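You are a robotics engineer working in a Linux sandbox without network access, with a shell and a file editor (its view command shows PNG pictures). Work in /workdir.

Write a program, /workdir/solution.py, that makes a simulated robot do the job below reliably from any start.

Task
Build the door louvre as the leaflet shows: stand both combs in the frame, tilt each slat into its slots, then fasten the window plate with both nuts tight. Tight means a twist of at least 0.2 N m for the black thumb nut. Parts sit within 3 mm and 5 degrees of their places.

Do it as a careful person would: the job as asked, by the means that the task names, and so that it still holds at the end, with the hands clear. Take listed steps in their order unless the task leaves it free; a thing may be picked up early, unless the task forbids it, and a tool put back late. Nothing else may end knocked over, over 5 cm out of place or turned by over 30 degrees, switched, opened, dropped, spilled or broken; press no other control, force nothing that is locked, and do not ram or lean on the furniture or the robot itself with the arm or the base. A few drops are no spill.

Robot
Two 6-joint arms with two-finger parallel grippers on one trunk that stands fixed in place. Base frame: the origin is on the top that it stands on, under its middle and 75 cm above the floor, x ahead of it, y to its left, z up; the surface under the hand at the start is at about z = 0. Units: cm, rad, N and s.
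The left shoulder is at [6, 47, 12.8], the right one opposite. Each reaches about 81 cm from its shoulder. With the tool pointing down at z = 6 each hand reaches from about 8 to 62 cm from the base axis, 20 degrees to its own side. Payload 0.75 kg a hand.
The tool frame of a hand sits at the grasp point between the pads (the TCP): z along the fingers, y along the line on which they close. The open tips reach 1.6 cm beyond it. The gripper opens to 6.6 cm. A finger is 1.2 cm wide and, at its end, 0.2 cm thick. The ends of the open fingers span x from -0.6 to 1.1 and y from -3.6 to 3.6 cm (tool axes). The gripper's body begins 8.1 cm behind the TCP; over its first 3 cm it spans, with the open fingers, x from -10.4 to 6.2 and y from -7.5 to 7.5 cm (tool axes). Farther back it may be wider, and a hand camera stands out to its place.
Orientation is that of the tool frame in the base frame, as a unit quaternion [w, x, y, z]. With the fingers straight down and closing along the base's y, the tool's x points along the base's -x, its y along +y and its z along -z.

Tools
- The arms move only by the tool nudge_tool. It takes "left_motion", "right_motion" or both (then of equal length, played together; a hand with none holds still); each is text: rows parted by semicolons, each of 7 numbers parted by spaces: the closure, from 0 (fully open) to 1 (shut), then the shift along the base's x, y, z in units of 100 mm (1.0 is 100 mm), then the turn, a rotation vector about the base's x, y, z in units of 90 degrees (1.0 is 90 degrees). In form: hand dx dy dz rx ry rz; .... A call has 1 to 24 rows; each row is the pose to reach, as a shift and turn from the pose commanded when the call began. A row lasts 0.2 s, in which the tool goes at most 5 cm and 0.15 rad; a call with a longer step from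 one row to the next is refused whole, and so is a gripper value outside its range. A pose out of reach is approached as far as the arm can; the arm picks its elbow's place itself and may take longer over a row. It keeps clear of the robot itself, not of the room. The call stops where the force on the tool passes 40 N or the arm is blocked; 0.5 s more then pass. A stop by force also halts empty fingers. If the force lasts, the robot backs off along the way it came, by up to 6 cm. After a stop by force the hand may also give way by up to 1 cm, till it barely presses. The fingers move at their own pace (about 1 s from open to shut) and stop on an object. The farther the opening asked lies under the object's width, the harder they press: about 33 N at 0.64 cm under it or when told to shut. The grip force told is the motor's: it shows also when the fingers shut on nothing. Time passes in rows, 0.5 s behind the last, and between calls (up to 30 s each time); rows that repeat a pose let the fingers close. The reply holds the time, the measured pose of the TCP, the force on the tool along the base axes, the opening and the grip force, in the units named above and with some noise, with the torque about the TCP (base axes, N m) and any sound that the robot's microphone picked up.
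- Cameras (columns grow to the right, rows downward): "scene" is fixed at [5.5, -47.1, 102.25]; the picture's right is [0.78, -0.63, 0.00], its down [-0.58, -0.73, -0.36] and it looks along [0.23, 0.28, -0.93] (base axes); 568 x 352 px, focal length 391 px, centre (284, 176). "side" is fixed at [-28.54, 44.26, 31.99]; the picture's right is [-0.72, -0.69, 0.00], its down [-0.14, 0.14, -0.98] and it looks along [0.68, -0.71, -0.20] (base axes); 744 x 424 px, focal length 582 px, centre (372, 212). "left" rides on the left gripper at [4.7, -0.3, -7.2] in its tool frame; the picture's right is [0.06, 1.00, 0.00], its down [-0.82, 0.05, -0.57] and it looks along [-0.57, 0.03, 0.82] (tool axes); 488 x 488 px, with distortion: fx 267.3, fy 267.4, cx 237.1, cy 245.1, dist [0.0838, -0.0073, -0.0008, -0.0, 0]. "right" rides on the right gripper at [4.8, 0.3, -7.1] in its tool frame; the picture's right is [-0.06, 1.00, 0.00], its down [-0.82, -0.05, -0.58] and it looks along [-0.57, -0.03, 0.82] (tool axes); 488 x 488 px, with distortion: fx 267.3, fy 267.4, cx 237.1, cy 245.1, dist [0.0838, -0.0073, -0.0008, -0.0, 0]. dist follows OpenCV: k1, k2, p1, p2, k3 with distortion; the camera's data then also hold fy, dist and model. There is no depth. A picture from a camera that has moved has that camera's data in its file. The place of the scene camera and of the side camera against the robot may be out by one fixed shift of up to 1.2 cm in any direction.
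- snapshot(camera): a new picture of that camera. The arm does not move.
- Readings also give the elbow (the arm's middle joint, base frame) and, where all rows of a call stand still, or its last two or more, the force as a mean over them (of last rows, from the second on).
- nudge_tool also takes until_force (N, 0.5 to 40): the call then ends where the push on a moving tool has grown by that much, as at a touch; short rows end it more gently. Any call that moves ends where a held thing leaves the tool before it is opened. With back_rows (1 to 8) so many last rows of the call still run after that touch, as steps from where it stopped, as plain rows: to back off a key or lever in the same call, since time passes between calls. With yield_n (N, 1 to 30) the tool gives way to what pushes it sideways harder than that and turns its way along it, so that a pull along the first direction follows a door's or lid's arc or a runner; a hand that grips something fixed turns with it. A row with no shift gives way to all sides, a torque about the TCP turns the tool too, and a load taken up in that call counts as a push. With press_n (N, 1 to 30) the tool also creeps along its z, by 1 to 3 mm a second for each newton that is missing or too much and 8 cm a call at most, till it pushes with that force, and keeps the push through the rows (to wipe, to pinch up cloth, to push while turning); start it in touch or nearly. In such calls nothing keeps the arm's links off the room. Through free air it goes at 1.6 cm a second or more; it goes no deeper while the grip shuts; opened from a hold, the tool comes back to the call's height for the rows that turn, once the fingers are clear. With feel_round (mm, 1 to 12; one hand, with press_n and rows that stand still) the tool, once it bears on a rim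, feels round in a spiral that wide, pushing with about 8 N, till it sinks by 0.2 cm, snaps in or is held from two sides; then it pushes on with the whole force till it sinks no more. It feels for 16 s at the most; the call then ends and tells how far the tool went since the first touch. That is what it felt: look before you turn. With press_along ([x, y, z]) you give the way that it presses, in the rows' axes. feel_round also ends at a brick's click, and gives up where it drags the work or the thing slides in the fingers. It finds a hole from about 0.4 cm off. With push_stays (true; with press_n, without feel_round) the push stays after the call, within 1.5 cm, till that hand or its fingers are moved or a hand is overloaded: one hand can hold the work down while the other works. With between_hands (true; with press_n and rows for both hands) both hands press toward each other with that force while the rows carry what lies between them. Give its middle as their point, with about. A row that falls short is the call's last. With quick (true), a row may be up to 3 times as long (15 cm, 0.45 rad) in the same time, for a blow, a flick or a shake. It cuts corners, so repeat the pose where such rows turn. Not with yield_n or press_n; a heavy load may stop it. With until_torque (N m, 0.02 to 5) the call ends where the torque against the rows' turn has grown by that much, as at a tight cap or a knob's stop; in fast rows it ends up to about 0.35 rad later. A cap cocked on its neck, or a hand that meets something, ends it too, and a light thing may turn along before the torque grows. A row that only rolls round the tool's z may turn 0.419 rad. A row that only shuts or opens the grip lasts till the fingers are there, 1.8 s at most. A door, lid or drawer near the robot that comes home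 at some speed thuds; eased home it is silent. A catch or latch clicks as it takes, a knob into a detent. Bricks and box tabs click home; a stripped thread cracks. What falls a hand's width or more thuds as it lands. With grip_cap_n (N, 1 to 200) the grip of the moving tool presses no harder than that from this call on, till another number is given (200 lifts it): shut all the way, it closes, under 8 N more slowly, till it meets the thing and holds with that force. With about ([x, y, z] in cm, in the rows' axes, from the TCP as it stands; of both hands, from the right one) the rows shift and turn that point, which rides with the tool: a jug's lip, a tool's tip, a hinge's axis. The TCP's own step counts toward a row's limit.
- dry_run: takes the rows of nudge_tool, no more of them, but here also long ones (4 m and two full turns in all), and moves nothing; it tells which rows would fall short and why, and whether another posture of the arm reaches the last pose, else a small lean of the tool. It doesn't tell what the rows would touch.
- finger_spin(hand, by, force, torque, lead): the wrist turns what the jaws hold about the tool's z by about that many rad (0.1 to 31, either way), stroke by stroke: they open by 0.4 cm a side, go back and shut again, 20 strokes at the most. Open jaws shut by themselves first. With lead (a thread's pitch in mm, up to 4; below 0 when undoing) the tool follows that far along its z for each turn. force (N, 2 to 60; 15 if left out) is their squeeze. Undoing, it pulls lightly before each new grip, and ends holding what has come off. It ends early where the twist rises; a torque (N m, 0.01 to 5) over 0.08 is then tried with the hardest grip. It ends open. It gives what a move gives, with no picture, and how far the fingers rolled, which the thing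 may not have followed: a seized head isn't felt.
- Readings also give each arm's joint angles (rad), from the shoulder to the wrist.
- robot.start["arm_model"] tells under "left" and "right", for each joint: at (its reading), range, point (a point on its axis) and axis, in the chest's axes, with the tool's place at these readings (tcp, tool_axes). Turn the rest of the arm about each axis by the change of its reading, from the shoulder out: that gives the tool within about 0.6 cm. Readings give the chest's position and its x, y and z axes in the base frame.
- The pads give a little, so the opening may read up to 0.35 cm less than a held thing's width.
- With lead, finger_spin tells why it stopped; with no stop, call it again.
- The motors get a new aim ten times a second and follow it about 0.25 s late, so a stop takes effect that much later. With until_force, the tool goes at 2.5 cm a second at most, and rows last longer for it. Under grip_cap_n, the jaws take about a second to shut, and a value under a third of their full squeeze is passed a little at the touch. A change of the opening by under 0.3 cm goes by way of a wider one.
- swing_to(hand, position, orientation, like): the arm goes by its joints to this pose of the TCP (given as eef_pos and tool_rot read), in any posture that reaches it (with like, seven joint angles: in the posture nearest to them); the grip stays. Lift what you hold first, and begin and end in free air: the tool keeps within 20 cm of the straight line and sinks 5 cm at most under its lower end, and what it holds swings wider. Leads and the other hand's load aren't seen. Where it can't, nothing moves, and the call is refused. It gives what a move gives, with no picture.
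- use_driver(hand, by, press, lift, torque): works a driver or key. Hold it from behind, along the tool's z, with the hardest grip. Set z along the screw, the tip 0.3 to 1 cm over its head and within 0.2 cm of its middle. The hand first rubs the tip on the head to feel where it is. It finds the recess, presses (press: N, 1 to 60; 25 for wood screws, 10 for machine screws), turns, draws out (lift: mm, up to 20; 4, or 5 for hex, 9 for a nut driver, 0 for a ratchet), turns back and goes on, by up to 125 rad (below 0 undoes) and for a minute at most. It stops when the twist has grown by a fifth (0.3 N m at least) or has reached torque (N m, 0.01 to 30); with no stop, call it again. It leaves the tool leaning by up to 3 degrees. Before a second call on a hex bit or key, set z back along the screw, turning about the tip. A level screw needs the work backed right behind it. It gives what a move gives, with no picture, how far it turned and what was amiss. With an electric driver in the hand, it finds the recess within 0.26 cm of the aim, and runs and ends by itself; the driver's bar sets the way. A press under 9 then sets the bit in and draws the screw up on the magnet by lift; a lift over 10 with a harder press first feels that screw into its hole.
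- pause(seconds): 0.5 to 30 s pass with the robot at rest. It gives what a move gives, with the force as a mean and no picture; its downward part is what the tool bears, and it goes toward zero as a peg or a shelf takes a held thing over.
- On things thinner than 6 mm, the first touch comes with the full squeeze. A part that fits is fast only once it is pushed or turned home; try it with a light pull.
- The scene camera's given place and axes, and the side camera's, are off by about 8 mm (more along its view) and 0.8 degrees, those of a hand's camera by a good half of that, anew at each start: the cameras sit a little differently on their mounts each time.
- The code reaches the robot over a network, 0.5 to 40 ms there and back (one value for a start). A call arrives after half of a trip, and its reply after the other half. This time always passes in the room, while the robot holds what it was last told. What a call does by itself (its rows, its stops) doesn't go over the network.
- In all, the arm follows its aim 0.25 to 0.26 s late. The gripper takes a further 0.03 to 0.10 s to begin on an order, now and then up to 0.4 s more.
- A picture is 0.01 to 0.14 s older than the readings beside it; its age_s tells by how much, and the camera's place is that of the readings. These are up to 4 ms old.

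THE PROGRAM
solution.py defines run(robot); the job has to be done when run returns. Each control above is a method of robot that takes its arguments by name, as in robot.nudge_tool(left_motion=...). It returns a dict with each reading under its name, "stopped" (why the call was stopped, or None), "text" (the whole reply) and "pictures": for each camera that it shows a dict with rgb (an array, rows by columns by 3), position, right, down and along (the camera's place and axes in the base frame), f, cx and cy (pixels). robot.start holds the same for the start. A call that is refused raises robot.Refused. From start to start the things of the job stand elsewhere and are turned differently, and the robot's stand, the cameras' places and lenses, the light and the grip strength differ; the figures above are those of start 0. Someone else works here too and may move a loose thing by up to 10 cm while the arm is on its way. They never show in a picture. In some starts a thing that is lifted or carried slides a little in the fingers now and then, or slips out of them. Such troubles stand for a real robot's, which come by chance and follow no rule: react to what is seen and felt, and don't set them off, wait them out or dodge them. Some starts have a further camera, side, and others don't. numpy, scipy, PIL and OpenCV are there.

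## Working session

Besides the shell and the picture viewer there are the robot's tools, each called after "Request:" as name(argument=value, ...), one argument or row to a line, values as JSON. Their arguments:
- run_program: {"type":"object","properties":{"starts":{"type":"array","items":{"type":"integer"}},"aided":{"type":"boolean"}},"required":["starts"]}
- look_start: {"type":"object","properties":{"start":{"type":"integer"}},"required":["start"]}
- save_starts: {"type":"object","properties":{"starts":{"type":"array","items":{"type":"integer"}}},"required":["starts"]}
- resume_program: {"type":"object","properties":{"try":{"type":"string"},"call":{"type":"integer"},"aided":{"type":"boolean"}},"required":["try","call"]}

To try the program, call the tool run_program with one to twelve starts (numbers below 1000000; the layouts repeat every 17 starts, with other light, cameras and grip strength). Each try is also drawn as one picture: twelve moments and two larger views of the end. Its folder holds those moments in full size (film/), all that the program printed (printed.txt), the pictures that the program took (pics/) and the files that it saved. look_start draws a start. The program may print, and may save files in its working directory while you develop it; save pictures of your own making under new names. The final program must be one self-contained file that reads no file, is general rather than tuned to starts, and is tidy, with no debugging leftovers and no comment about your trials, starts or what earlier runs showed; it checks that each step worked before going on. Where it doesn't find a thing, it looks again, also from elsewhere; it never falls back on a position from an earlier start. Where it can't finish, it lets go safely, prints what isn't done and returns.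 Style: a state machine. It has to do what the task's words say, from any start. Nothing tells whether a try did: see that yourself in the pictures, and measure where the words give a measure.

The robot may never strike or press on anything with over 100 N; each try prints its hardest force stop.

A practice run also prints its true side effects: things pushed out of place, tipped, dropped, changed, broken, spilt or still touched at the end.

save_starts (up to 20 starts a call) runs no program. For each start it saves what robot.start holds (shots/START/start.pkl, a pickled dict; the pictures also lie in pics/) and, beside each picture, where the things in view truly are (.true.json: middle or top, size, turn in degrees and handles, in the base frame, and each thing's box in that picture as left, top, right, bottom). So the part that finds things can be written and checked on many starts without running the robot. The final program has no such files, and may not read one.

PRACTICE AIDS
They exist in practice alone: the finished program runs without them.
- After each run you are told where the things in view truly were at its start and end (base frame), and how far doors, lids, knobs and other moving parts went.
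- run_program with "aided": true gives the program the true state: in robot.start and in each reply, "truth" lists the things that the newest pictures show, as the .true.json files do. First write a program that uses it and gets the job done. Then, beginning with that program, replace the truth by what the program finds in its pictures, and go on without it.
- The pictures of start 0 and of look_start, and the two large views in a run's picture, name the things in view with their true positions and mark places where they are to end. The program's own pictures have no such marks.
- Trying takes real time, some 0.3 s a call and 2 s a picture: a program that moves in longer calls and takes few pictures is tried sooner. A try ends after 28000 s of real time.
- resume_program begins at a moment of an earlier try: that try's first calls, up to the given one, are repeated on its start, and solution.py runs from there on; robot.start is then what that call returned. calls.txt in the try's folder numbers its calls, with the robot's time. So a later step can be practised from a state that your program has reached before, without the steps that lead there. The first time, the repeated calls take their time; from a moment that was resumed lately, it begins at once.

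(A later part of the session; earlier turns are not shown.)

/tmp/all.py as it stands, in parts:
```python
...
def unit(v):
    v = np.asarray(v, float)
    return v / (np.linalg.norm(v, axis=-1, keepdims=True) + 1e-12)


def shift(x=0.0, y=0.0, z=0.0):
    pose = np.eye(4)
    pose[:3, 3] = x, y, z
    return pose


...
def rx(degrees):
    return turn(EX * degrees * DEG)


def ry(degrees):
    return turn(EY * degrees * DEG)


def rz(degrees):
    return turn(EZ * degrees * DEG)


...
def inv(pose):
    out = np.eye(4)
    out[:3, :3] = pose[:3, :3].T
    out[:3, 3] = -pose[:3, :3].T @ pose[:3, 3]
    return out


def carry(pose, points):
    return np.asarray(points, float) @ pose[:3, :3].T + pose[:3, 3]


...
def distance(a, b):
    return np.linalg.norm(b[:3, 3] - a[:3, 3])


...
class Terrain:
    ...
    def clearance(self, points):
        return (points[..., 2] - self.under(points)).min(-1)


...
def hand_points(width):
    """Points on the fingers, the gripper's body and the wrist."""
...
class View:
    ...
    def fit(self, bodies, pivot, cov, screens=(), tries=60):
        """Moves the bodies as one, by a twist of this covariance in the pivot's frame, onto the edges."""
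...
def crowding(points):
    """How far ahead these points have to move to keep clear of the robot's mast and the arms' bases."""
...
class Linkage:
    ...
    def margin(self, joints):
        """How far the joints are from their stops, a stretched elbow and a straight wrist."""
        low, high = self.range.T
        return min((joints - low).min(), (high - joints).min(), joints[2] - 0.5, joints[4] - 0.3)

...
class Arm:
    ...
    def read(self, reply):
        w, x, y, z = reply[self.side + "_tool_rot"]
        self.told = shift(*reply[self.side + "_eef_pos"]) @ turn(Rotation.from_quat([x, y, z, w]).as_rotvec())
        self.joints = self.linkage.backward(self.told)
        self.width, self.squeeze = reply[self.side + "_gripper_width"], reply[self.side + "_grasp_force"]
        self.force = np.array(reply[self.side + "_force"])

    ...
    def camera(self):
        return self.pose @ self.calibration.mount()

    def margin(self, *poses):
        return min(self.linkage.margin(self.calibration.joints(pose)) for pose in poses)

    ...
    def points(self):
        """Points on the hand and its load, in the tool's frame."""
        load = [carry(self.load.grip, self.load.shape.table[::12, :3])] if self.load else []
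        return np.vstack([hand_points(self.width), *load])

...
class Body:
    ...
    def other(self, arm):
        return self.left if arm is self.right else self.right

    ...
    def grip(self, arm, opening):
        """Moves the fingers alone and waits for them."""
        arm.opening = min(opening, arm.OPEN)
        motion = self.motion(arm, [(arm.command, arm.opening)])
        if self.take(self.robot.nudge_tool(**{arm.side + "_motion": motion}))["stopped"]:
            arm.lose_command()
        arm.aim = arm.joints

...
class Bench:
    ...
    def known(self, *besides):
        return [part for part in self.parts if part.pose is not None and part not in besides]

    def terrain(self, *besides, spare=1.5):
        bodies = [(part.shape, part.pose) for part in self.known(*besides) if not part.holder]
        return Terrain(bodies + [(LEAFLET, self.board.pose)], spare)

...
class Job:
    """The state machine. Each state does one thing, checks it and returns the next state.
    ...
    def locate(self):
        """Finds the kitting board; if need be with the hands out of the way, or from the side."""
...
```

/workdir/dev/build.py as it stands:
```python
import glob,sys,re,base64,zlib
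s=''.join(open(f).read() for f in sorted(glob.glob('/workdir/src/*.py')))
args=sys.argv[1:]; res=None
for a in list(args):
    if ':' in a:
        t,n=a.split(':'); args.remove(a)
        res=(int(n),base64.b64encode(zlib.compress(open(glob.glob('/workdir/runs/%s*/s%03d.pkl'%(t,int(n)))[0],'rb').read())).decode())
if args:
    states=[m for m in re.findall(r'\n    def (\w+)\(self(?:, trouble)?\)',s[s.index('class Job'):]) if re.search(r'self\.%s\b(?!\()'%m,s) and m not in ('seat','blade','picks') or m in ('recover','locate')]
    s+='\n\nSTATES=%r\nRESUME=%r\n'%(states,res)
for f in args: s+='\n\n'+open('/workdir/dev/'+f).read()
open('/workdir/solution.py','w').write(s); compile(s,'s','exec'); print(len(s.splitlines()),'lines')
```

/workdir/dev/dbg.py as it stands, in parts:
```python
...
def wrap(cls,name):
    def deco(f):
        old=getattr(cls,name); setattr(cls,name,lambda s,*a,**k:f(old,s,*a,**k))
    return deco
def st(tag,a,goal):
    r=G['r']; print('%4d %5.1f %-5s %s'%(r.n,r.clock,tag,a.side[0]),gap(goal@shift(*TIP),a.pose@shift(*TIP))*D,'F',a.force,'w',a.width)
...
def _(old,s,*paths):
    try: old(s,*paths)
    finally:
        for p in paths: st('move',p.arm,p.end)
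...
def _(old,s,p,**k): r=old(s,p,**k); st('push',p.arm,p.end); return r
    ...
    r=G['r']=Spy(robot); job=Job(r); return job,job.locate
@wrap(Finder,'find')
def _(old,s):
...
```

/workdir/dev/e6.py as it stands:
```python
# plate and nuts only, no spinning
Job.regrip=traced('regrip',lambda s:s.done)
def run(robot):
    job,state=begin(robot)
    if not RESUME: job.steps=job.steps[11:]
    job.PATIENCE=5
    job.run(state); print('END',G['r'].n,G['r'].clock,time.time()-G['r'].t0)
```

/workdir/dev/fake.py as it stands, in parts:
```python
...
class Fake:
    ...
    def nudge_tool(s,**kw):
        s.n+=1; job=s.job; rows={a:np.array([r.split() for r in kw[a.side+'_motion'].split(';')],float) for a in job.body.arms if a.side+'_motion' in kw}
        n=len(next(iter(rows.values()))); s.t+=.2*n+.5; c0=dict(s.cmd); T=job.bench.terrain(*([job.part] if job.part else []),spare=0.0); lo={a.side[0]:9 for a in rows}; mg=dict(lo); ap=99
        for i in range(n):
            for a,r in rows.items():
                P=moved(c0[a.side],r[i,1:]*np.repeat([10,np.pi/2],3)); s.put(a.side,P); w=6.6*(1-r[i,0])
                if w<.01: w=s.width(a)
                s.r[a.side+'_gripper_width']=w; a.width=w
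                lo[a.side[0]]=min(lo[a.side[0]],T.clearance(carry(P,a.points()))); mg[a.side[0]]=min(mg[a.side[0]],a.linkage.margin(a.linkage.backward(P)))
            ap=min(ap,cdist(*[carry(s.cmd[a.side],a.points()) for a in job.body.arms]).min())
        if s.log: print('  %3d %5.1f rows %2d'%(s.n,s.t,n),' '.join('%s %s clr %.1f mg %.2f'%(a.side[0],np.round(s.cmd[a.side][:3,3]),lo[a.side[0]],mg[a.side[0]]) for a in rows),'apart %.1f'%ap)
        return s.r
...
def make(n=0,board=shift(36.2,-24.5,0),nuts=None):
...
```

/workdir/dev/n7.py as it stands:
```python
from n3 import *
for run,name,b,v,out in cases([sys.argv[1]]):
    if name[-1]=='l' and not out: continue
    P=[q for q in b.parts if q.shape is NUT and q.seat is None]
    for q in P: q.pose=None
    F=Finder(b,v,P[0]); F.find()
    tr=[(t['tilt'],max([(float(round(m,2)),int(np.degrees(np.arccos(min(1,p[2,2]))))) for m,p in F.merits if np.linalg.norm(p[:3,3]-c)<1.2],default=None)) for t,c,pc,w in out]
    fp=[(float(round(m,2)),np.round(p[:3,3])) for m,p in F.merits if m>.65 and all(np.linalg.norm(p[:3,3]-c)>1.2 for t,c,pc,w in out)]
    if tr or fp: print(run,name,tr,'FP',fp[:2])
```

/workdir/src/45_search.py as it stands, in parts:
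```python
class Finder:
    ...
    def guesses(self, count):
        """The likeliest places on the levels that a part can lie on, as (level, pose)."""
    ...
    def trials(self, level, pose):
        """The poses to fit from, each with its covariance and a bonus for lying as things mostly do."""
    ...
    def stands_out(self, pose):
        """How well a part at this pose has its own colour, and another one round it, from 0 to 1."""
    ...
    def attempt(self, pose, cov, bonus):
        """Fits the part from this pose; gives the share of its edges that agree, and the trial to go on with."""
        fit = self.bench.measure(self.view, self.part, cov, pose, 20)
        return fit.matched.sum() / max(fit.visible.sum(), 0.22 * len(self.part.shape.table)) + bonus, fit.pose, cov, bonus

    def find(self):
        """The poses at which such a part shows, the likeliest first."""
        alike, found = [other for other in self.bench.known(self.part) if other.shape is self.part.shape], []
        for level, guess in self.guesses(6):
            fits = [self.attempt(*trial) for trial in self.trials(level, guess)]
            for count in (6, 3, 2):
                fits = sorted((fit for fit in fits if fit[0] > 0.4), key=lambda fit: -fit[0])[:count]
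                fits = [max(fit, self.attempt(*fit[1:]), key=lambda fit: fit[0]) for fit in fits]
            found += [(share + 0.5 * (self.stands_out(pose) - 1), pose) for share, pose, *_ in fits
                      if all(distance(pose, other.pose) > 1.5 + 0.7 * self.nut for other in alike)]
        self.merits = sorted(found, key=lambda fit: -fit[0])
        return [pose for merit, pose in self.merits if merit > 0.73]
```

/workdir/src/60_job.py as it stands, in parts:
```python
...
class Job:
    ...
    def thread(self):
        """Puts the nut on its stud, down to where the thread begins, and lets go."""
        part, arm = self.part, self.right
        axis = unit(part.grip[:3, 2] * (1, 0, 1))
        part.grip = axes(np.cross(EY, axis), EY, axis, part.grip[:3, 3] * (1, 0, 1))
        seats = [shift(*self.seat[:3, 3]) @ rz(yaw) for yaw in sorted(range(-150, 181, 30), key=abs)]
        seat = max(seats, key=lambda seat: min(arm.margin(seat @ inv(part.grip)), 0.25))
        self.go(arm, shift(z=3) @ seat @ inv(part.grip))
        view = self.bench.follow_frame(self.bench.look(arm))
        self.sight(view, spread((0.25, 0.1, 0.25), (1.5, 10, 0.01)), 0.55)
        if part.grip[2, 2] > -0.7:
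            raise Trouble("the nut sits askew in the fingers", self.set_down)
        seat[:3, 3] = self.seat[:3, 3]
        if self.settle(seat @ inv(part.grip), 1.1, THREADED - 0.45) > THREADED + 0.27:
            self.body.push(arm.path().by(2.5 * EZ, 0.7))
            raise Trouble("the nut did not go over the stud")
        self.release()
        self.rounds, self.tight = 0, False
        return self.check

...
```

```bash
cd /workdir; python3 - <<'E'
def sub(f,a,b,n=1):
    s=open(f).read(); assert s.count(a)>=1,(f,a); assert n==0 or s.count(a)==n,(f,a,s.count(a)); open(f,'w').write(s.replace(a,b))
S='src/45_search.py'
s=open(S).read(); a=s.index('    def find(self):')
s=s[:a]+'''    def candidates(self):
        """The best fits near each guess, as (merit, pose), the likeliest first."""
        alike, found = [other for other in self.bench.known(self.part) if other.shape is self.part.shape], []
        for level, guess in self.guesses(6):
            fits = [self.attempt(*trial) for trial in self.trials(level, guess)]
            for count in (6, 3, 2):
                fits = sorted((fit for fit in fits if fit[0] > 0.4), key=lambda fit: -fit[0])[:count]
                fits = [max(fit, self.attempt(*fit[1:]), key=lambda fit: fit[0]) for fit in fits]
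            found += [(share + 0.5 * (self.stands_out(pose) - 1), pose) for share, pose, *_ in fits
                      if all(distance(pose, other.pose) > 1.5 + 0.7 * self.nut for other in alike)]
        return sorted(found, key=lambda fit: -fit[0])

    def find(self):
        """The poses at which such a part shows, one on each line of sight."""
        eye, poses = self.view.camera[:3, 3], []
        for merit, pose in self.candidates():
            sight = unit(pose[:3, 3] - eye)
            if merit > 0.73 and all(np.linalg.norm(np.cross(sight, other[:3, 3] - eye)) > 1.2 for other in poses):
                poses.append(pose)
        return poses
'''
open(S,'w').write(s)
sub('dev/dbg.py',"@wrap(Finder,'find')","@wrap(Finder,'candidates')\ndef _(old,s): s.merits=old(s); return s.merits\n@wrap(Finder,'find')")
sub('dev/n7.py',"F.find()","F.merits=F.candidates()")
sub('dev/fake.py',"lo[a.side[0]]=min(lo","cr=max(cr,crowding(carry(P,a.points()))); lo[a.side[0]]=min(lo")
sub('dev/fake.py',"ap=99","ap=99; cr=0")
sub('dev/fake.py',"'apart %.1f'%ap)","'apart %.1f crowd %.1f'%(ap,cr))")
sub('dev/fake.py',"s.t=0;","s.r['text']=''; s.r['stopped']=None; s.t=0;")
E
cd dev; cat > f5.py <<'E'
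from fake import *
for nuts in ([shift(20.2,-42.9,1),shift(17,-34.8,1)],[shift(20.2,3.4,1.3)@ry(-90),shift(53.1,9.1,1)],[shift(20.5,-4.4,1.3)@ry(-50),shift(14.9,-24.3,1)@rx(180)]):
    if 'keep' not in globals(): keep=dict(Job.__dict__)
    for k in ('put_down','squeeze'): setattr(Job,k,keep[k])
    r,job=make(nuts=list(nuts)); r.log=False; st=job.locate(); st=st()
    for p,(sh,seat) in zip(job.bench.parts[3:14]+[job.bench.parts[2]],job.steps[:12]): p.on_rest=False; p.seat=seat; p.pose=job.bench.frame.pose@seat
    job.steps=job.steps[12:]; r.log=True
    while st:
        if st.__name__ in ('thread','set_down'): print('grip lean %.0f'%np.degrees(np.arccos(min(1,-job.part.grip[2,2]))))
        print(st.__name__,end=' '); r.log=st.__name__ in ('pick','thread','set_down'); st=st()
E
python3 f5.py
```

```text
choose search pick     5  12.7 rows  8 l [27. 20. 18.] clr 9.0 mg 0.80 r [ 23. -42.   8.] clr 4.8 mg 0.72 apart 22.8 crowd 0.0
    6  14.4 rows  6 r [ 21. -43.   2.] clr 0.3 mg 0.56 apart 45.9 crowd 0.0
    7  15.1 rows  1 r [ 21. -43.   2.] clr 0.3 mg 0.56 apart 47.7 crowd 0.0
    8  16.4 rows  4 r [ 22. -42.   8.] clr 1.3 mg 0.58 apart 45.6 crowd 0.0
carry_on grip lean 20
thread     9  19.1 rows 11 l [27. 20. 18.] clr 9.0 mg 0.80 r [ 43. -13.  11.] clr 3.3 mg 0.27 apart 18.2 crowd 0.0
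   10  20.2 rows  3 r [ 43. -13.  10.] clr 1.7 mg 0.29 apart 18.2 crowd 0.0
   11  25.5 rows 24 r [ 43. -13.   9.] clr 0.3 mg 0.31 apart 18.3 crowd 0.0
   12  26.8 rows  4 r [ 43. -13.   8.] clr 0.5 mg 0.35 apart 18.7 crowd 0.0
   13  27.5 rows  1 r [ 43. -13.   8.] clr 0.5 mg 0.35 apart 18.7 crowd 0.0
   14  28.6 rows  3 r [ 43. -13.  11.] clr 1.5 mg 0.26 apart 18.2 crowd 0.0
check regrip tighten check done choose search pick    21  38.5 rows  7 l [27. 20. 18.] clr 9.0 mg 0.80 r [ 18. -34.   8.] clr 6.2 mg 0.65 apart 22.2 crowd 0.0
   22  40.2 rows  6 r [ 17. -35.   2.] clr 0.3 mg 0.51 apart 34.2 crowd 0.1
   23  40.9 rows  1 r [ 17. -35.   2.] clr 0.3 mg 0.51 apart 36.4 crowd 0.1
   24  42.2 rows  4 r [ 18. -34.   8.] clr 1.3 mg 0.53 apart 33.9 crowd 0.1
carry_on grip lean 10
thread    25  44.3 rows  8 l [27. 20. 18.] clr 9.0 mg 0.80 r [ 43. -36.  11.] clr 3.3 mg 0.70 apart 32.7 crowd 0.0
   26  45.4 rows  3 r [ 43. -36.  10.] clr 1.7 mg 0.80 apart 41.5 crowd 0.0
   27  50.7 rows 24 r [ 42. -37.   9.] clr 0.3 mg 0.84 apart 41.4 crowd 0.0
   28  52.0 rows  4 r [ 43. -36.   9.] clr 0.5 mg 0.85 apart 41.7 crowd 0.0
   29  52.7 rows  1 r [ 43. -36.   9.] clr 0.5 mg 0.87 apart 41.7 crowd 0.0
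   30  53.8 rows  3 r [ 43. -36.  12.] clr 1.5 mg 0.78 apart 41.4 crowd 0.0
check regrip tighten check done choose finish choose search pick     5  12.5 rows  7 l [27. 31. 18.] clr 9.0 mg 0.80 r [18.  5.  8.] clr 5.3 mg 0.18 apart 9.7 crowd 0.0
    6  14.2 rows  6 r [20.  4.  3.] clr 0.2 mg 0.24 apart 10.3 crowd 0.0
    7  14.9 rows  1 r [20.  4.  3.] clr 0.4 mg 0.35 apart 12.8 crowd 0.0
    8  16.2 rows  4 r [18.  5.  8.] clr 1.0 mg 0.23 apart 10.1 crowd 0.0
carry_on grip lean 70
set_down     9  20.5 rows 19 l [27. 20. 18.] clr 9.0 mg 0.80 r [ 24. -12.   8.] clr 4.6 mg 0.25 apart 5.1 crowd 0.0
   10  22.4 rows  7 r [ 24. -12.   3.] clr 0.5 mg 0.57 apart 14.6 crowd 0.0
   11  23.1 rows  1 r [ 24. -12.   3.] clr 0.6 mg 0.60 apart 15.7 crowd 0.0
   12  24.2 rows  3 r [ 22. -10.   6.] clr 1.4 mg 0.53 apart 13.4 crowd 0.7
   put at [ 25.25 -12.49   2.38   0.41  -0.11   2.07] tilt 20
search pick    14  30.2 rows  6 l [27. 20. 18.] clr 9.0 mg 0.80 r [ 27. -14.   9.] clr 5.9 mg 0.79 apart 17.5 crowd 0.0
   15  31.9 rows  6 r [ 26. -13.   3.] clr 0.3 mg 0.65 apart 20.5 crowd 0.0
   16  32.6 rows  1 r [ 26. -13.   3.] clr 0.4 mg 0.65 apart 21.0 crowd 0.0
   17  33.9 rows  4 r [ 26. -14.   9.] clr 1.4 mg 0.68 apart 20.0 crowd 0.0
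carry_on grip lean 0
thread    18  35.6 rows  6 l [27. 20. 18.] clr 9.0 mg 0.80 r [ 42. -13.  11.] clr 2.6 mg 0.68 apart 17.8 crowd 0.0
   19  36.7 rows  3 r [ 42. -13.  10.] clr 1.8 mg 0.68 apart 18.2 crowd 0.0
   20  42.0 rows 24 r [ 42. -13.   9.] clr 0.3 mg 0.67 apart 18.4 crowd 0.0
   21  43.3 rows  4 r [ 42. -13.   9.] clr 0.5 mg 0.67 apart 18.9 crowd 0.0
   22  44.0 rows  1 r [ 42. -13.   9.] clr 0.5 mg 0.67 apart 18.9 crowd 0.0
   23  45.1 rows  3 r [ 42. -13.  12.] clr 1.5 mg 0.68 apart 18.1 crowd 0.0
check regrip tighten check done choose search pick    30  56.8 rows 17 l [52. 10.  8.] clr 5.0 mg 0.28 r [ 27. -30.  18.] clr 9.0 mg 0.80 apart 22.1 crowd 0.0
   31  58.5 rows  6 l [53.  9.  2.] clr 0.3 mg 0.29 apart 28.3 crowd 0.0
   32  59.2 rows  1 l [53.  9.  2.] clr 0.3 mg 0.31 apart 29.4 crowd 0.0
   33  60.5 rows  4 l [53. 10.  8.] clr 1.3 mg 0.24 apart 27.9 crowd 0.0
carry_on grip lean 10
set_down    34  62.4 rows  7 l [37. -0.  8.] clr 5.3 mg 0.11 r [ 27. -30.  18.] clr 9.0 mg 0.81 apart 18.9 crowd 0.0
   35  64.3 rows  7 l [37. -0.  3.] clr 0.3 mg 0.47 apart 19.4 crowd 0.0
   36  65.0 rows  1 l [37. -0.  3.] clr 0.3 mg 0.47 apart 20.8 crowd 0.0
   37  66.1 rows  3 l [37.  0.  7.] clr 1.6 mg 0.49 apart 19.9 crowd 0.0
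   put at [37.21 -0.49  2.18 -0.    0.   -0.52] tilt 0
search pick    39  70.5 rows  4 l [27. 26. 18.] clr 9.0 mg 0.81 r [37. -0.  9.] clr 6.3 mg 0.23 apart 10.8 crowd 0.0
   40  72.2 rows  6 r [37. -0.  3.] clr 0.3 mg 0.27 apart 12.9 crowd 0.0
   41  72.9 rows  1 r [37. -0.  3.] clr 0.3 mg 0.37 apart 15.4 crowd 0.0
   42  74.2 rows  4 r [37. -0.  9.] clr 1.3 mg 0.23 apart 12.4 crowd 0.0
carry_on grip lean 0
thread    43  76.7 rows 10 l [27. 20. 18.] clr 9.0 mg 0.80 r [ 42. -36.  11.] clr 2.5 mg 0.28 apart 12.4 crowd 0.0
   44  77.8 rows  3 r [ 42. -36.  10.] clr 1.8 mg 0.87 apart 41.5 crowd 0.0
   45  83.1 rows 24 r [ 42. -37.   9.] clr 0.3 mg 0.85 apart 41.5 crowd 0.0
   46  84.4 rows  4 r [ 42. -36.   9.] clr 0.5 mg 0.83 apart 41.8 crowd 0.0
   47  85.1 rows  1 r [ 42. -36.   9.] clr 0.5 mg 0.83 apart 41.8 crowd 0.0
   48  86.2 rows  3 r [ 42. -36.  12.] clr 1.5 mg 0.86 apart 41.5 crowd 0.0
check regrip tighten check done choose finish choose search pick     5  12.1 rows  5 l [27. 21. 18.] clr 9.0 mg 0.80 r [18. -5.  8.] clr 5.5 mg 0.65 apart 14.6 crowd 0.0
    6  13.8 rows  6 r [20. -5.  3.] clr 0.2 mg 0.50 apart 14.8 crowd 0.0
    7  14.5 rows  1 r [20. -5.  3.] clr 0.4 mg 0.50 apart 16.1 crowd 0.0
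    8  15.8 rows  4 r [19. -5.  8.] clr 1.4 mg 0.52 apart 14.2 crowd 0.0
carry_on grip lean 30
thread     9  18.1 rows  9 l [27. 20. 18.] clr 9.0 mg 0.80 r [ 43. -13.  11.] clr -1.4 mg 0.45 apart 11.7 crowd 0.0
   10  19.2 rows  3 r [ 43. -13.  10.] clr -3.0 mg 0.46 apart 20.8 crowd 0.0
   11  24.5 rows 24 r [ 43. -13.   9.] clr -4.7 mg 0.48 apart 21.0 crowd 0.0
   12  25.8 rows  4 r [ 43. -13.   9.] clr -4.3 mg 0.49 apart 21.4 crowd 0.0
   13  26.5 rows  1 r [ 43. -13.   9.] clr -4.3 mg 0.49 apart 21.5 crowd 0.0
   14  27.6 rows  3 r [ 43. -13.  12.] clr -3.3 mg 0.45 apart 20.6 crowd 0.0
check regrip tighten check done choose search pick    21  38.5 rows  9 l [27. 20. 18.] clr 9.0 mg 0.80 r [  9. -24.   6.] clr 4.1 mg 0.51 apart 21.3 crowd 0.0
   22  40.2 rows  6 r [ 14. -24.   2.] clr 0.3 mg 0.42 apart 31.9 crowd 0.0
   23  40.9 rows  1 r [ 14. -24.   2.] clr 0.3 mg 0.42 apart 31.9 crowd 0.0
   24  42.2 rows  4 r [ 11. -24.   7.] clr 1.3 mg 0.46 apart 31.4 crowd 0.0
carry_on grip lean 130
set_down    25  46.9 rows 21 l [27. 20. 18.] clr 9.0 mg 0.80 r [ 24. -36.   9.] clr 3.6 mg 0.62 apart 28.6 crowd 0.0
   26  48.8 rows  7 r [ 24. -36.   4.] clr 0.2 mg 0.57 apart 36.0 crowd 0.0
   27  49.5 rows  1 r [ 24. -36.   4.] clr 0.8 mg 0.57 apart 37.1 crowd 0.0
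   28  50.6 rows  3 r [ 22. -33.   6.] clr 1.7 mg 0.59 apart 34.7 crowd 0.0
   put at [ 25.2  -36.5    2.53   0.55   1.32  -0.65] tilt 80
search pick    30  59.6 rows 21 l [27. 20. 18.] clr 9.0 mg 0.80 r [ 30. -41.   6.] clr 3.4 mg 0.31 apart 38.2 crowd 0.0
   31  61.3 rows  6 r [ 26. -37.   3.] clr 0.4 mg 0.27 apart 46.9 crowd 0.0
   32  62.0 rows  1 r [ 26. -37.   3.] clr 0.4 mg 0.27 apart 46.9 crowd 0.0
   33  63.3 rows  4 r [ 28. -40.   7.] clr 1.2 mg 0.28 apart 46.5 crowd 0.0
carry_on grip lean 20
thread    34  68.0 rows 21 l [27. 20. 18.] clr 9.0 mg 0.80 r [ 43. -36.  11.] clr 2.8 mg 0.40 apart 41.2 crowd 0.0
   35  69.1 rows  3 r [ 43. -36.  10.] clr 1.8 mg 0.59 apart 41.5 crowd 0.0
   36  74.4 rows 24 r [ 43. -36.   9.] clr 0.3 mg 0.63 apart 41.4 crowd 0.0
   37  75.7 rows  4 r [ 43. -36.   9.] clr 0.6 mg 0.65 apart 41.8 crowd 0.0
   38  76.4 rows  1 r [ 43. -36.   9.] clr 0.6 mg 0.66 apart 41.8 crowd 0.0
   39  77.5 rows  3 r [ 43. -36.  12.] clr 1.6 mg 0.57 apart 41.5 crowd 0.0
check regrip tighten check done choose finish 
```

```bash
cd /workdir; cat > dev/ed.py <<'E'
def sub(f,a,b,n=1):
    f='/workdir/'+f; s=open(f).read(); assert s.count(a)>=1,(f,a); assert n==0 or s.count(a)==n,(f,a,s.count(a)); open(f,'w').write(s.replace(a,b))
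def between(f,a,b,new):
    f='/workdir/'+f; s=open(f).read(); i=s.index(a); j=s.index(b,i) if b else len(s); open(f,'w').write(s[:i]+new+s[j:])
H,SH,K,V,A,B,S,G,J=['src/'+n+'.py' for n in '00_head 10_shapes 12_kit 20_vision 30_arm 40_bench 45_search 50_grips 60_job'.split()]
E
cd dev; python3 - <<'E'
from ed import *
sub(J,'''        seats = [shift(*self.seat[:3, 3]) @ rz(yaw) for yaw in sorted(range(-150, 181, 30), key=abs)]
        seat = max(seats, key=lambda seat: min(arm.margin(seat @ inv(part.grip)), 0.25))
        self.go''','''        terrain, hand = self.bench.terrain(), hand_points(arm.width)

        def room(seat):
            pose = shift(z=1.5) @ seat @ inv(part.grip)
            return min(arm.margin(pose), 0.25) + min(terrain.clearance(carry(pose, hand)), 0)

        seat = max((shift(*self.seat[:3, 3]) @ rz(yaw) for yaw in sorted(range(-150, 181, 30), key=abs)), key=room)
        self.go''')
E
python3 f5.py | grep -A1 "^thread" | cut -c1-140; python3 build.py dbg.py e6.py
```

```text
thread     9  19.1 rows 11 l [27. 20. 18.] clr 9.0 mg 0.80 r [ 43. -13.  11.] clr 3.3 mg 0.27 apart 18.2 crowd 0.0
   10  20.2 rows  3 r [ 43. -13.  10.] clr 1.7 mg 0.29 apart 18.2 crowd 0.0
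--
thread    25  44.3 rows  8 l [27. 20. 18.] clr 9.0 mg 0.80 r [ 43. -36.  11.] clr 3.3 mg 0.70 apart 32.7 crowd 0.0
   26  45.4 rows  3 r [ 43. -36.  10.] clr 1.7 mg 0.80 apart 41.5 crowd 0.0
--
thread    18  35.6 rows  6 l [27. 20. 18.] clr 9.0 mg 0.80 r [ 42. -13.  11.] clr 2.6 mg 0.68 apart 17.8 crowd 0.0
   19  36.7 rows  3 r [ 42. -13.  10.] clr 1.8 mg 0.68 apart 18.2 crowd 0.0
--
thread    43  76.7 rows 10 l [27. 20. 18.] clr 9.0 mg 0.80 r [ 42. -36.  11.] clr 2.5 mg 0.28 apart 12.4 crowd 0.0
   44  77.8 rows  3 r [ 42. -36.  10.] clr 1.8 mg 0.87 apart 41.5 crowd 0.0
--
thread     9  18.9 rows 13 l [27. 20. 18.] clr 9.0 mg 0.80 r [ 42. -13.  11.] clr 2.8 mg 0.65 apart 12.6 crowd 0.0
   10  20.0 rows  3 r [ 42. -13.  10.] clr 1.8 mg 0.64 apart 25.1 crowd 0.0
--
thread    34  70.4 rows 24 l [27. 20. 18.] clr 9.0 mg 0.80 r [ 40. -38.  11.] clr 2.6 mg 0.47 apart 44.7 crowd 0.0
   35  71.9 rows  5 l [27. 20. 18.] clr 9.0 mg 0.80 r [ 42. -37.  12.] clr 2.4 mg 0.88 apart 46.9 crowd 0.0
2051 lines
```

Request:
run_program(
  starts=[13,1,8,12],
  aided=true,
)

```text
start 13: the program ran to its end; ended at 111 s after 65 calls; force stops 0; side effects: none; picture: runs/015_start13/film.png
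truly, at the start (base frame, cm): comb plate middle [25.0, -24.5, 2.9], turned -90.0 degrees; comb plate middle [36.2, -59.0, 2.9], turned 0.0 degrees; louvre slat middle [43.6, -6.5, 2.8], turned -90.0 degrees; louvre slat middle [29.8, -6.5, 2.8], turned -90.0 degrees; louvre slat middle [43.6, -0.3, 2.8], turned -90.0 degrees; louvre slat middle [29.8, -0.3, 2.8], turned -90.0 degrees; louvre slat middle [43.6, 5.9, 2.8], turned -90.0 degrees; louvre slat middle [29.8, 5.9, 2.8], turned -90.0 degrees; louvre slat middle [43.6, 12.1, 2.8], turned -90.0 degrees; louvre slat middle [29.8, 12.1, 2.8], turned -90.0 degrees; louvre slat middle [31.2, -24.5, 2.8], turned 0.0 degrees; small window plate middle [36.2, -47.3, 2.8], turned 0.0 degrees; black thumb nut middle [20.7, -4.4, 1.2], turned -68.0 degrees; black thumb nut middle [20.6, -9.7, 1.0], turned 57.0 degrees; louvre frame middle [42.4, -24.5, 4.3], turned -90.0 degrees; green kitting board middle [36.2, -24.5, 1.4], turned -90.0 degrees
truly, at the end (base frame, cm): comb plate middle [25.0, -24.5, 2.9], turned -90.0 degrees; comb plate middle [36.2, -59.0, 2.9], turned 0.0 degrees; louvre slat middle [43.6, -6.5, 2.8], turned -90.0 degrees; louvre slat middle [29.8, -6.5, 2.8], turned -90.0 degrees; louvre slat middle [43.6, -0.3, 2.8], turned -90.0 degrees; louvre slat middle [29.8, -0.3, 2.8], turned -90.0 degrees; louvre slat middle [43.6, 5.9, 2.8], turned -90.0 degrees; louvre slat middle [29.8, 5.9, 2.8], turned -90.0 degrees; louvre slat middle [43.6, 12.1, 2.8], turned -90.0 degrees; louvre slat middle [29.8, 12.1, 2.8], turned -90.0 degrees; louvre slat middle [31.2, -24.5, 2.8], turned 0.0 degrees; small window plate middle [42.4, -24.4, 6.1], turned 90.0 degrees; black thumb nut middle [42.4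, -12.7, 7.6], turned -146.0 degrees; black thumb nut middle [42.4, -36.3, 7.6], turned 67.0 degrees; green kitting board middle [36.2, -24.5, 1.4], turned -90.0 degrees; louvre frame middle [42.4, -24.5, 4.3], turned -90.0 degrees
] 179']
           meas    0.87 45 [-0.05  0.14  0.01  1.41  1.34  0.  ]
  50  89.2 move  r [-0.07 -0.13  0.01 -0.08  0.21 -0.2 ] F [-0.3  1.1  1.3] w 3.89
  51  90.3 move  r [-0.02  0.01  0.08 -0.15  0.11  0.14] F [0.4 0.4 1.5] w 3.89
  52  91.4 grip  r [ 0.03  0.   -0.01  0.13 -0.04 -0.1 ] F [-1.4  0.4  4.6] w 2.46
  53  92.7 move  r [ 0.04  0.18 -0.24 -0.15  0.09 -0.32] F [ 0.   0.2 -3.4] w 2.46
== carry_on call 53 t 93 real 150 steps left 1
== thread call 53 t 93 real 150 steps left 1
  54  95.3 move  r [-0.38 -0.09 -0.06 -0.07  0.14  0.09] F [-3.2 -1.2 -1.2] w 2.46
  54  95.3 move  l [ 0.03 -0.1  -0.01 -0.08 -0.14  0.26] F [-1.6  2.2 -0.7] w 6.59
  55       look  r 0.79 145 [ 0.03 -0.08 -0.03  0.21  0.05  0.23]
           frame           [-0.06  0.05 -0.02  0.02 -0.   -0.27] tot [ 0.05  0.07  0.02 -0.    0.02 -0.15]
           meas    0.76 32 [-0.05  0.03  0.02  0.15  1.41 -0.  ]
  56  96.7 move  r [ 0.16 -0.04  0.01 -0.17 -0.19  0.14] F [ 1.6 -0.2  0.4] w 2.46
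  57  97.8 move  r [ 0.1   0.12 -0.09  0.04 -0.07  0.01] F [0.7 0.6 0.6] w 2.46
  58  98.9 move  r [ 0.12  0.13  0.06  0.03  0.04 -0.1 ] F [ 0.5 -0.1  0.1] w 2.46
  59 104.3 push  r [ 0.06  0.18  0.11  0.02 -0.3  -0.24] F [3.1 0.2 0.5] w 2.46
  60 105.7 push  r [ 0.   -0.09  0.34  0.15 -0.3  -0.03] F [-2.3 -0.9 10. ] w 2.46
  61 106.6 grip  r [-0.   -0.   -0.46 -0.12  0.46 -0.  ] F [0.3 0.8 1. ] w 3.56
  62 107.7 push  r [ 0.04  0.05  0.03  0.16 -0.    0.1 ] F [ 0.1 -0.3 -1.4] w 3.56
== check call 62 t 108 real 175 steps left 1
  63 108.9 move  r [-0.08 -0.03 -0.17 -0.04  0.18 -0.09] F [2.4 0.4 1.2] w 6.56
  63 108.9 move  l [ 0.02 -0.06  0.01  0.03 -0.04  0.02] F [ 1.8 -2.8  0.6] w 6.59
  64       look  r 0.79 356 [-0.04 -0.09 -0.04 -0.09 -0.07 -0.09]
           frame           [-0.06 -0.05 -0.01  0.01 -0.05  0.04] tot [-0.01  0.02  0.01  0.01 -0.03 -0.11]
           meas    0.85 57 [ 0.03 -0.08  0.58 -0.16  0.18  0.  ]
           meas    0.85 57 [ 0.   -0.08 -0.08 -0.16  0.21  0.  ]
   TRUTH black thumb nut [-0.   0.   0.4] 67.0 0   seen [ 0.03 -0.08  0.58 -0.16  0.18 -0.  ]
== regrip call 64 t 109 real 177 steps left 1
== done call 64 t 109 real 177 steps left 1
== choose call 64 t 109 real 177 steps left 0
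== finish call 64 t 109 real 177 steps left 0
  65 111.0 move  l [ 0.05 -0.15 -0.02  0.05 -0.11 -0.14] F [ 1.8 -2.7  1.1] w 6.59
  65 111.0 move  r [ 0.01  0.07  0.08 -0.26  0.19 -0.09] F [ 2.1 -0.4  1.3] w 6.56
The louvre is built and both nuts are tight.
END 65 111.0 179.09502053260803

start 1: the program ran to its end; ended at 106 s after 63 calls; force stops 0; side effects: none; picture: runs/015_start1/film.png
truly, at the start (base frame, cm): comb plate middle [25.0, -24.5, 2.9], turned -90.0 degrees; comb plate middle [36.2, -59.0, 2.9], turned 0.0 degrees; louvre slat middle [43.6, -6.5, 2.8], turned -90.0 degrees; louvre slat middle [29.8, -6.5, 2.8], turned -90.0 degrees; louvre slat middle [43.6, -0.3, 2.8], turned -90.0 degrees; louvre slat middle [29.8, -0.3, 2.8], turned -90.0 degrees; louvre slat middle [43.6, 5.9, 2.8], turned -90.0 degrees; louvre slat middle [29.8, 5.9, 2.8], turned -90.0 degrees; louvre slat middle [43.6, 12.1, 2.8], turned -90.0 degrees; louvre slat middle [29.8, 12.1, 2.8], turned -90.0 degrees; louvre slat middle [31.2, -24.5, 2.8], turned 0.0 degrees; small window plate middle [36.2, -47.3, 2.8], turned 0.0 degrees; black thumb nut middle [20.4, -0.9, 1.0], turned 56.0 degrees; black thumb nut middle [15.3, -24.5, 0.8], turned -23.0 degrees; louvre frame middle [42.4, -24.5, 4.3], turned -90.0 degrees; green kitting board middle [36.2, -24.5, 1.4], turned -90.0 degrees
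truly, at the end (base frame, cm): comb plate middle [25.0, -24.5, 2.9], turned -90.0 degrees; comb plate middle [36.2, -59.0, 2.9], turned 0.0 degrees; louvre slat middle [43.6, -6.5, 2.8], turned -90.0 degrees; louvre slat middle [29.8, -6.5, 2.8], turned -90.0 degrees; louvre slat middle [43.6, -0.3, 2.8], turned -90.0 degrees; louvre slat middle [29.8, -0.3, 2.8], turned -90.0 degrees; louvre slat middle [43.6, 5.9, 2.8], turned -90.0 degrees; louvre slat middle [29.8, 5.9, 2.8], turned -90.0 degrees; louvre slat middle [43.6, 12.1, 2.8], turned -90.0 degrees; louvre slat middle [29.8, 12.1, 2.8], turned -90.0 degrees; louvre slat middle [31.2, -24.5, 2.8], turned 0.0 degrees; small window plate middle [42.4, -24.4, 6.1], turned 90.0 degrees; black thumb nut middle [42.4, -36.3, 7.6], turned 66.0 degrees; black thumb nut middle [42.4, -12.7, 7.6], turned -22.0 degrees; green kitting board middle [36.2, -24.5, 1.4], turned -90.0 degrees; louvre frame middle [42.4, -24.5, 4.3], turned -90.0 degrees
 1.1] 28', '0.71 [ 35.1 -14.4   2.6] 25', '0.70 [20.4 -0.8  1.2] 22', '0.68 [ 35.1 -14.4   2.6] 25']
           meas    0.89 47 [-0.04  0.04 -0.08  0.21  1.6   0.01]
  49  84.8 move  r [-0.11  0.03  0.22  0.36  0.07 -0.17] F [0.6 0.5 1.6] w 3.86
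  50  86.0 move  r [-0.07 -0.07 -0.05  0.2  -0.02  0.07] F [0.6 1.1 0.8] w 3.86
  51  86.9 grip  r [ 0.02 -0.02 -0.07 -0.14 -0.1   0.1 ] F [-0.9 -1.   3.5] w 2.46
  52  88.2 move  r [ 0.21 -0.11 -0.34 -0.44  0.08 -0.14] F [ 0.7 -0.5 -1.7] w 2.46
== carry_on call 52 t 88 real 139 steps left 1
== thread call 52 t 88 real 139 steps left 1
  53  91.2 move  r [-0.18 -0.06 -0.28 -0.16  0.32 -0.44] F [ 3.3  1.5 -0.9] w 2.46
  53  91.2 move  l [-0.24  0.01 -0.13 -0.11  0.12 -0.06] F [-0.9  2.9 -1.5] w 6.59
  54       look  r 0.81 173 [ 0.05  0.07  0.01  0.17 -0.01  0.03]
           frame           [ 0.02  0.04 -0.01  0.04 -0.01  0.04] tot [ 0.03  0.04  0.02 -0.01  0.09  0.08]
           meas    0.74 32 [ 0.01  0.    0.   -0.15  1.98 -0.  ]
  55  92.6 move  r [ 0.27 -0.06  0.15 -0.01 -0.56  0.29] F [ 0.1 -0.7  1.1] w 2.46
  56  93.7 move  r [-0.04  0.03  0.09  0.2  -0.11 -0.18] F [1.1 0.2 0.3] w 2.46
  57  99.1 push  r [0.01 0.13 0.12 0.01 0.02 0.22] F [ 4.3  0.9 -1.1] w 2.46
  58 100.4 push  r [-0.08 -0.08  0.36  0.03  0.03  0.37] F [-1.7  0.7  4.3] w 2.46
  59 101.3 grip  r [ 0.12 -0.05 -0.18 -0.22 -0.11  0.03] F [0.3 0.4 0.3] w 3.56
  60 102.5 push  r [ 0.06  0.06  0.22  0.27 -0.26  0.18] F [-0.3 -0.5 -1.7] w 3.56
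== check call 60 t 102 real 160 steps left 1
  61 103.7 move  r [-0.03 -0.    0.22  0.27  0.03  0.24] F [2.9 0.9 1.3] w 6.56
  61 103.7 move  l [-0.06 -0.06 -0.07 -0.12  0.11  0.28] F [-0.9  2.2 -0.2] w 6.59
  62       look  r 0.94 427 [ 0.02  0.01  0.01  0.06 -0.04 -0.09]
           frame           [-0.05  0.    0.03 -0.02  0.03  0.11] tot [-0.02  0.04  0.05 -0.03  0.12  0.18]
           meas    0.91 61 [ 0.01 -0.05  0.45 -0.04 -0.05  0.  ]
           meas    0.91 61 [-0.02 -0.05 -0.21 -0.04 -0.02  0.  ]
   TRUTH black thumb nut [-0.   0.   0.4] 66.0 0   seen [ 0.01 -0.05  0.45 -0.04 -0.05  0.  ]
== regrip call 62 t 104 real 162 steps left 1
== done call 62 t 104 real 162 steps left 1
== choose call 62 t 104 real 162 steps left 0
== finish call 62 t 104 real 162 steps left 0
  63 105.9 move  l [ 0.07  0.11  0.21 -0.11 -0.24  0.16] F [ 1.7 -1.3  0.6] w 6.59
  63 105.9 move  r [-0.19 -0.15  0.31 -0.18  0.06 -0.07] F [2.5 0.2 0.1] w 6.56
The louvre is built and both nuts are tight.
END 63 105.9 163.8281455039978

start 8: the program ran to its end; ended at 163 s after 85 calls; force stops 0; side effects: none; picture: runs/015_start8/film.png
truly, at the start (base frame, cm): comb plate middle [25.0, -24.5, 2.9], turned -90.0 degrees; comb plate middle [36.2, -59.0, 2.9], turned 0.0 degrees; louvre slat middle [43.6, -6.5, 2.8], turned -90.0 degrees; louvre slat middle [29.8, -6.5, 2.8], turned -90.0 degrees; louvre slat middle [43.6, -0.3, 2.8], turned -90.0 degrees; louvre slat middle [29.8, -0.3, 2.8], turned -90.0 degrees; louvre slat middle [43.6, 5.9, 2.8], turned -90.0 degrees; louvre slat middle [29.8, 5.9, 2.8], turned -90.0 degrees; louvre slat middle [43.6, 12.1, 2.8], turned -90.0 degrees; louvre slat middle [29.8, 12.1, 2.8], turned -90.0 degrees; louvre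 slat middle [31.2, -24.5, 2.8], turned 0.0 degrees; small window plate middle [36.2, -47.3, 2.8], turned 0.0 degrees; black thumb nut middle [20.2, 3.4, 1.3], turned -95.0 degrees; black thumb nut middle [17.9, -14.8, 0.8], turned -140.0 degrees; louvre frame middle [42.4, -24.5, 4.3], turned -90.0 degrees; green kitting board middle [36.2, -24.5, 1.4], turned -90.0 degrees
truly, at the end (base frame, cm): comb plate middle [25.0, -24.5, 2.9], turned -90.0 degrees; comb plate middle [36.2, -59.0, 2.9], turned 0.0 degrees; louvre slat middle [43.6, -6.5, 2.8], turned -90.0 degrees; louvre slat middle [29.8, -6.5, 2.8], turned -90.0 degrees; louvre slat middle [43.6, -0.3, 2.8], turned -90.0 degrees; louvre slat middle [29.8, -0.3, 2.8], turned -90.0 degrees; louvre slat middle [43.6, 5.9, 2.8], turned -90.0 degrees; louvre slat middle [29.8, 5.9, 2.8], turned -90.0 degrees; louvre slat middle [43.6, 12.1, 2.8], turned -90.0 degrees; louvre slat middle [29.8, 12.1, 2.8], turned -90.0 degrees; louvre slat middle [31.2, -24.5, 2.8], turned 0.0 degrees; small window plate middle [42.3, -24.6, 6.1], turned 90.0 degrees; black thumb nut middle [42.4, -36.3, 7.6], turned 50.0 degrees; black thumb nut middle [42.4, -12.7, 7.6], turned -139.0 degrees; green kitting board middle [36.2, -24.5, 1.4], turned -90.0 degrees; louvre frame middle [42.4, -24.5, 4.3], turned -90.0 degrees
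0.87 815 [ 0.01  0.01  0.02  0.01  0.02 -0.07]
           find    ['0.89 [ 30.2 -12.5   2.2] 0', '0.83 [ 30.2 -12.5   2.2] 2', '0.09 [ 36.  -17.2   2.7] 132']
  71 142.8 move  r [ 0.04 -0.07 -0.14 -0.24  0.07 -0.17] F [0.4 0.1 1.4] w 3.89
  72 144.0 move  r [ 0.07 -0.11 -0.15 -0.   -0.27 -0.17] F [-0.5 -0.3  0.8] w 3.89
  73 145.1 move  r [-0.03 -0.01  0.04  0.11 -0.26 -0.05] F [-0.3  0.7  0.9] w 3.89
  74 146.2 grip  r [-0.12 -0.02 -0.12 -0.13  0.45  0.11] F [ 0.1 -1.5  3.9] w 2.45
  75 147.6 move  r [-0.05 -0.03 -0.1  -0.06  0.17  0.39] F [ 0.9  0.8 -1.6] w 2.45
== carry_on call 75 t 148 real 229 steps left 1
== thread call 75 t 148 real 229 steps left 1
  76 149.8 move  r [-0.12 -0.05 -0.04 -0.09  0.18 -0.13] F [ 2.6  0.5 -1.1] w 2.45
  76 149.8 move  l [ 0.05  0.06  0.01 -0.06 -0.21 -0.05] F [-0.3  1.1  0.7] w 6.6
  77       look  r 0.82 232 [ 0.02 -0.18 -0.1  -0.44 -0.11  0.04]
           frame           [-0.07  0.01  0.05  0.04  0.07 -0.22] tot [-0.04 -0.03  0.01  0.01 -0.06  0.01]
           meas    0.81 34 [ 0.01  0.02 -0.02  0.15  0.63 -0.  ]
  78 151.2 move  r [ 0.12  0.02  0.07 -0.25 -0.22  0.05] F [0.2 0.2 0.9] w 2.45
  79 156.6 push  r [ 0.06  0.2   0.18  0.31 -0.32  0.26] F [2.2 1.8 1.1] w 2.45
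  80 157.9 push  r [ 0.02  0.02  0.43  0.3  -0.2   0.37] F [-1.8  0.1  9.3] w 2.42
  81 158.8 grip  r [ 0.02 -0.16 -0.43 -0.58  0.33 -0.58] F [0.4 0.  1.2] w 3.53
  82 160.0 push  r [ 0.08  0.06  0.1   0.16 -0.11 -0.02] F [ 0.1  0.1 -1.7] w 3.53
== check call 82 t 160 real 246 steps left 1
  83 161.1 move  r [ 0.12 -0.02  0.07  0.11 -0.13  0.22] F [ 2.5  0.4 -0.2] w 6.6
  83 161.1 move  l [ 0.02  0.01 -0.04 -0.06 -0.1  -0.05] F [-0.3  0.7  0.2] w 6.6
  84       look  r 0.91 444 [ 0.   -0.1   0.01 -0.2  -0.03  0.05]
           frame           [ 0.02 -0.   -0.03  0.   -0.06 -0.13] tot [-0.02 -0.04 -0.02  0.01 -0.12 -0.13]
           meas    0.46 31 [-0.01  0.02 -0.21 -0.02 -0.2  -0.  ]
           meas    0.85 57 [ 0.01  0.02 -0.02 -0.04  0.21 -0.  ]
   TRUTH black thumb nut [-0.   0.   0.4] 50.0 0   seen [ 0.    0.02  0.68 -0.04  0.21 -0.  ]
== regrip call 84 t 161 real 248 steps left 1
== done call 84 t 161 real 248 steps left 1
== choose call 84 t 161 real 248 steps left 0
== finish call 84 t 161 real 248 steps left 0
  85 163.2 move  l [-0.08  0.27 -0.22  0.13  0.04 -0.05] F [ 1.3 -2.2  1. ] w 6.6
  85 163.2 move  r [ 0.05  0.1   0.07  0.13 -0.27  0.34] F [1.3 0.6 0.3] w 6.6
The louvre is built and both nuts are tight.
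END 85 163.2 249.54277563095093

start 12: the program ran to its end; ended at 140 s after 75 calls; force stops 0; side effects: none; picture: runs/015_start12/film.png
truly, at the start (base frame, cm): comb plate middle [25.0, -29.5, 2.9], turned -90.0 degrees; comb plate middle [36.2, -64.0, 2.9], turned 0.0 degrees; louvre slat middle [43.6, -11.5, 2.8], turned -90.0 degrees; louvre slat middle [29.8, -11.5, 2.8], turned -90.0 degrees; louvre slat middle [43.6, -5.3, 2.8], turned -90.0 degrees; louvre slat middle [29.8, -5.3, 2.8], turned -90.0 degrees; louvre slat middle [43.6, 0.9, 2.8], turned -90.0 degrees; louvre slat middle [29.8, 0.9, 2.8], turned -90.0 degrees; louvre slat middle [43.6, 7.1, 2.8], turned -90.0 degrees; louvre slat middle [29.8, 7.1, 2.8], turned -90.0 degrees; louvre slat middle [31.2, -29.5, 2.8], turned 0.0 degrees; small window plate middle [36.2, -52.3, 2.8], turned 0.0 degrees; black thumb nut middle [53.1, 4.1, 0.8], turned 7.0 degrees; black thumb nut middle [17.4, -34.9, 0.8], turned -103.0 degrees; louvre frame middle [42.4, -29.5, 4.3], turned -90.0 degrees; green kitting board middle [36.2, -29.5, 1.4], turned -90.0 degrees
truly, at the end (base frame, cm): comb plate middle [25.0, -29.5, 2.9], turned -90.0 degrees; comb plate middle [36.2, -64.0, 2.9], turned 0.0 degrees; louvre slat middle [43.6, -11.5, 2.8], turned -90.0 degrees; louvre slat middle [29.8, -11.5, 2.8], turned -90.0 degrees; louvre slat middle [43.6, -5.3, 2.8], turned -90.0 degrees; louvre slat middle [29.8, -5.3, 2.8], turned -90.0 degrees; louvre slat middle [43.6, 0.9, 2.8], turned -90.0 degrees; louvre slat middle [29.8, 0.9, 2.8], turned -90.0 degrees; louvre slat middle [43.6, 6.6, 2.8], turned -79.0 degrees; louvre slat middle [29.8, 7.1, 2.8], turned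 -90.0 degrees; louvre slat middle [31.2, -29.5, 2.8], turned 0.0 degrees; small window plate middle [42.5, -29.5, 6.1], turned 90.0 degrees; black thumb nut middle [42.4, -41.3, 7.5], turned -42.0 degrees; black thumb nut middle [42.4, -17.7, 7.6], turned -147.0 degrees; green kitting board middle [36.2, -29.5, 1.4], turned -90.0 degrees; louvre frame middle [42.4, -29.5, 4.3], turned -90.0 degrees
 -0.1 ] F [ 1.3 -1.5  0.7] w 6.6
  61       look  r 0.88 114 [-0.05  0.04  0.13 -0.05  0.01 -0.09]
           find    ['0.85 [53.3  9.1  1. ] 0', '0.79 [53.3  9.1  1. ] 0', '0.23 [48.5  8.1  3.6] 142', '0.18 [51.3  8.4  2.3] 12']
  62 117.5 move  r [-0.03  0.03 -0.1   0.07 -0.07 -0.15] F [-4.3 -5.4  0.6] w 3.87
  63 118.7 grip  r [ 0.01 -0.01 -0.01 -0.    0.    0.  ] F [-1.4 -1.3  2.2] w 2.43
  64 120.0 move  r [-0.28  0.12 -1.06 -0.78  0.28  0.22] F [ 4.1  5.4 -0.9] w 2.43
== carry_on call 64 t 120 real 191 steps left 1
== thread call 64 t 120 real 191 steps left 1
  65 123.3 move  r [ 0.04 -0.18  0.18  0.28 -0.17 -0.13] F [ 2.8  0.7 -1.1] w 2.46
  65 123.3 move  l [-0.06 -0.03 -0.01  0.18  0.16  0.23] F [-0.9  2.7 -1.7] w 6.6
  66       look  r 0.78 301 [-0.07  0.06  0.04 -0.02 -0.12  0.08]
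           frame           [-0.04 -0.05  0.05  0.05 -0.13 -0.11] tot [-0.   -0.02  0.02 -0.01 -0.02 -0.11]
           meas    0.88 46 [-0.12  0.    0.1  -0.02  0.09  0.  ]
  67 124.7 move  r [-0.08 -0.01 -0.17 -0.18  0.13  0.27] F [0.8 0.  0.5] w 2.46
  68 125.9 move  r [-0.02  0.   -0.09 -0.06 -0.06 -0.16] F [ 1.3 -0.3  0.3] w 2.43
  69 131.3 push  r [ 0.14  0.15  0.16 -0.   -0.21  0.64] F [ 2.9  1.7 -1.2] w 2.43
  70 132.6 push  r [ 0.05 -0.03  0.41 -0.03 -0.59  0.15] F [-9.9 -1.7 12. ] w 2.43
  71 134.4 grip  r [-0.    0.02 -0.01  0.    0.    0.  ] F [ 1.2 -0.1  0. ] w 3.63
  72 135.6 push  r [-0.03  0.1   0.08  0.1  -0.22  0.3 ] F [-0.5 -0.4 -2.2] w 3.63
== check call 72 t 136 real 212 steps left 1
  73 138.0 move  r [ 0.17 -0.05  0.03 -0.11 -0.1   0.39] F [-2.9  0.4 -0.7] w 6.6
  73 138.0 move  l [ 0.04 -0.06 -0.05 -0.17 -0.07 -0.11] F [ 1.1 -3.   0.4] w 6.6
  74       look  r 0.95 393 [ 0.02  0.09  0.02  0.28  0.07 -0.06]
           frame           [-0.02  0.04 -0.02  0.    0.11  0.16] tot [-0.03  0.01 -0.   -0.01  0.1   0.05]
           meas    0.82 55 [ 0.03 -0.03  0.52 -0.1   0.23  0.  ]
           meas    0.82 55 [ 0.01 -0.03 -0.14 -0.1   0.23 -0.  ]
   TRUTH black thumb nut [-0.  -5.   0.3] -42.0 0   seen [ 0.03 -0.03  0.52 -0.1   0.23  0.  ]
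== regrip call 74 t 138 real 214 steps left 1
== done call 74 t 138 real 214 steps left 1
== choose call 74 t 138 real 214 steps left 0
== finish call 74 t 138 real 214 steps left 0
  75 140.2 move  l [-0.07 -0.06  0.08 -0.12 -0.13  0.02] F [ 0.6 -1.  -0.2] w 6.6
  75 140.2 move  r [-0.12  0.12  0.07 -0.15 -0.18  0.04] F [ 0.9 -0.2  1.1] w 6.6
The louvre is built and both nuts are tight.
END 75 140.2 215.5522391796112
```

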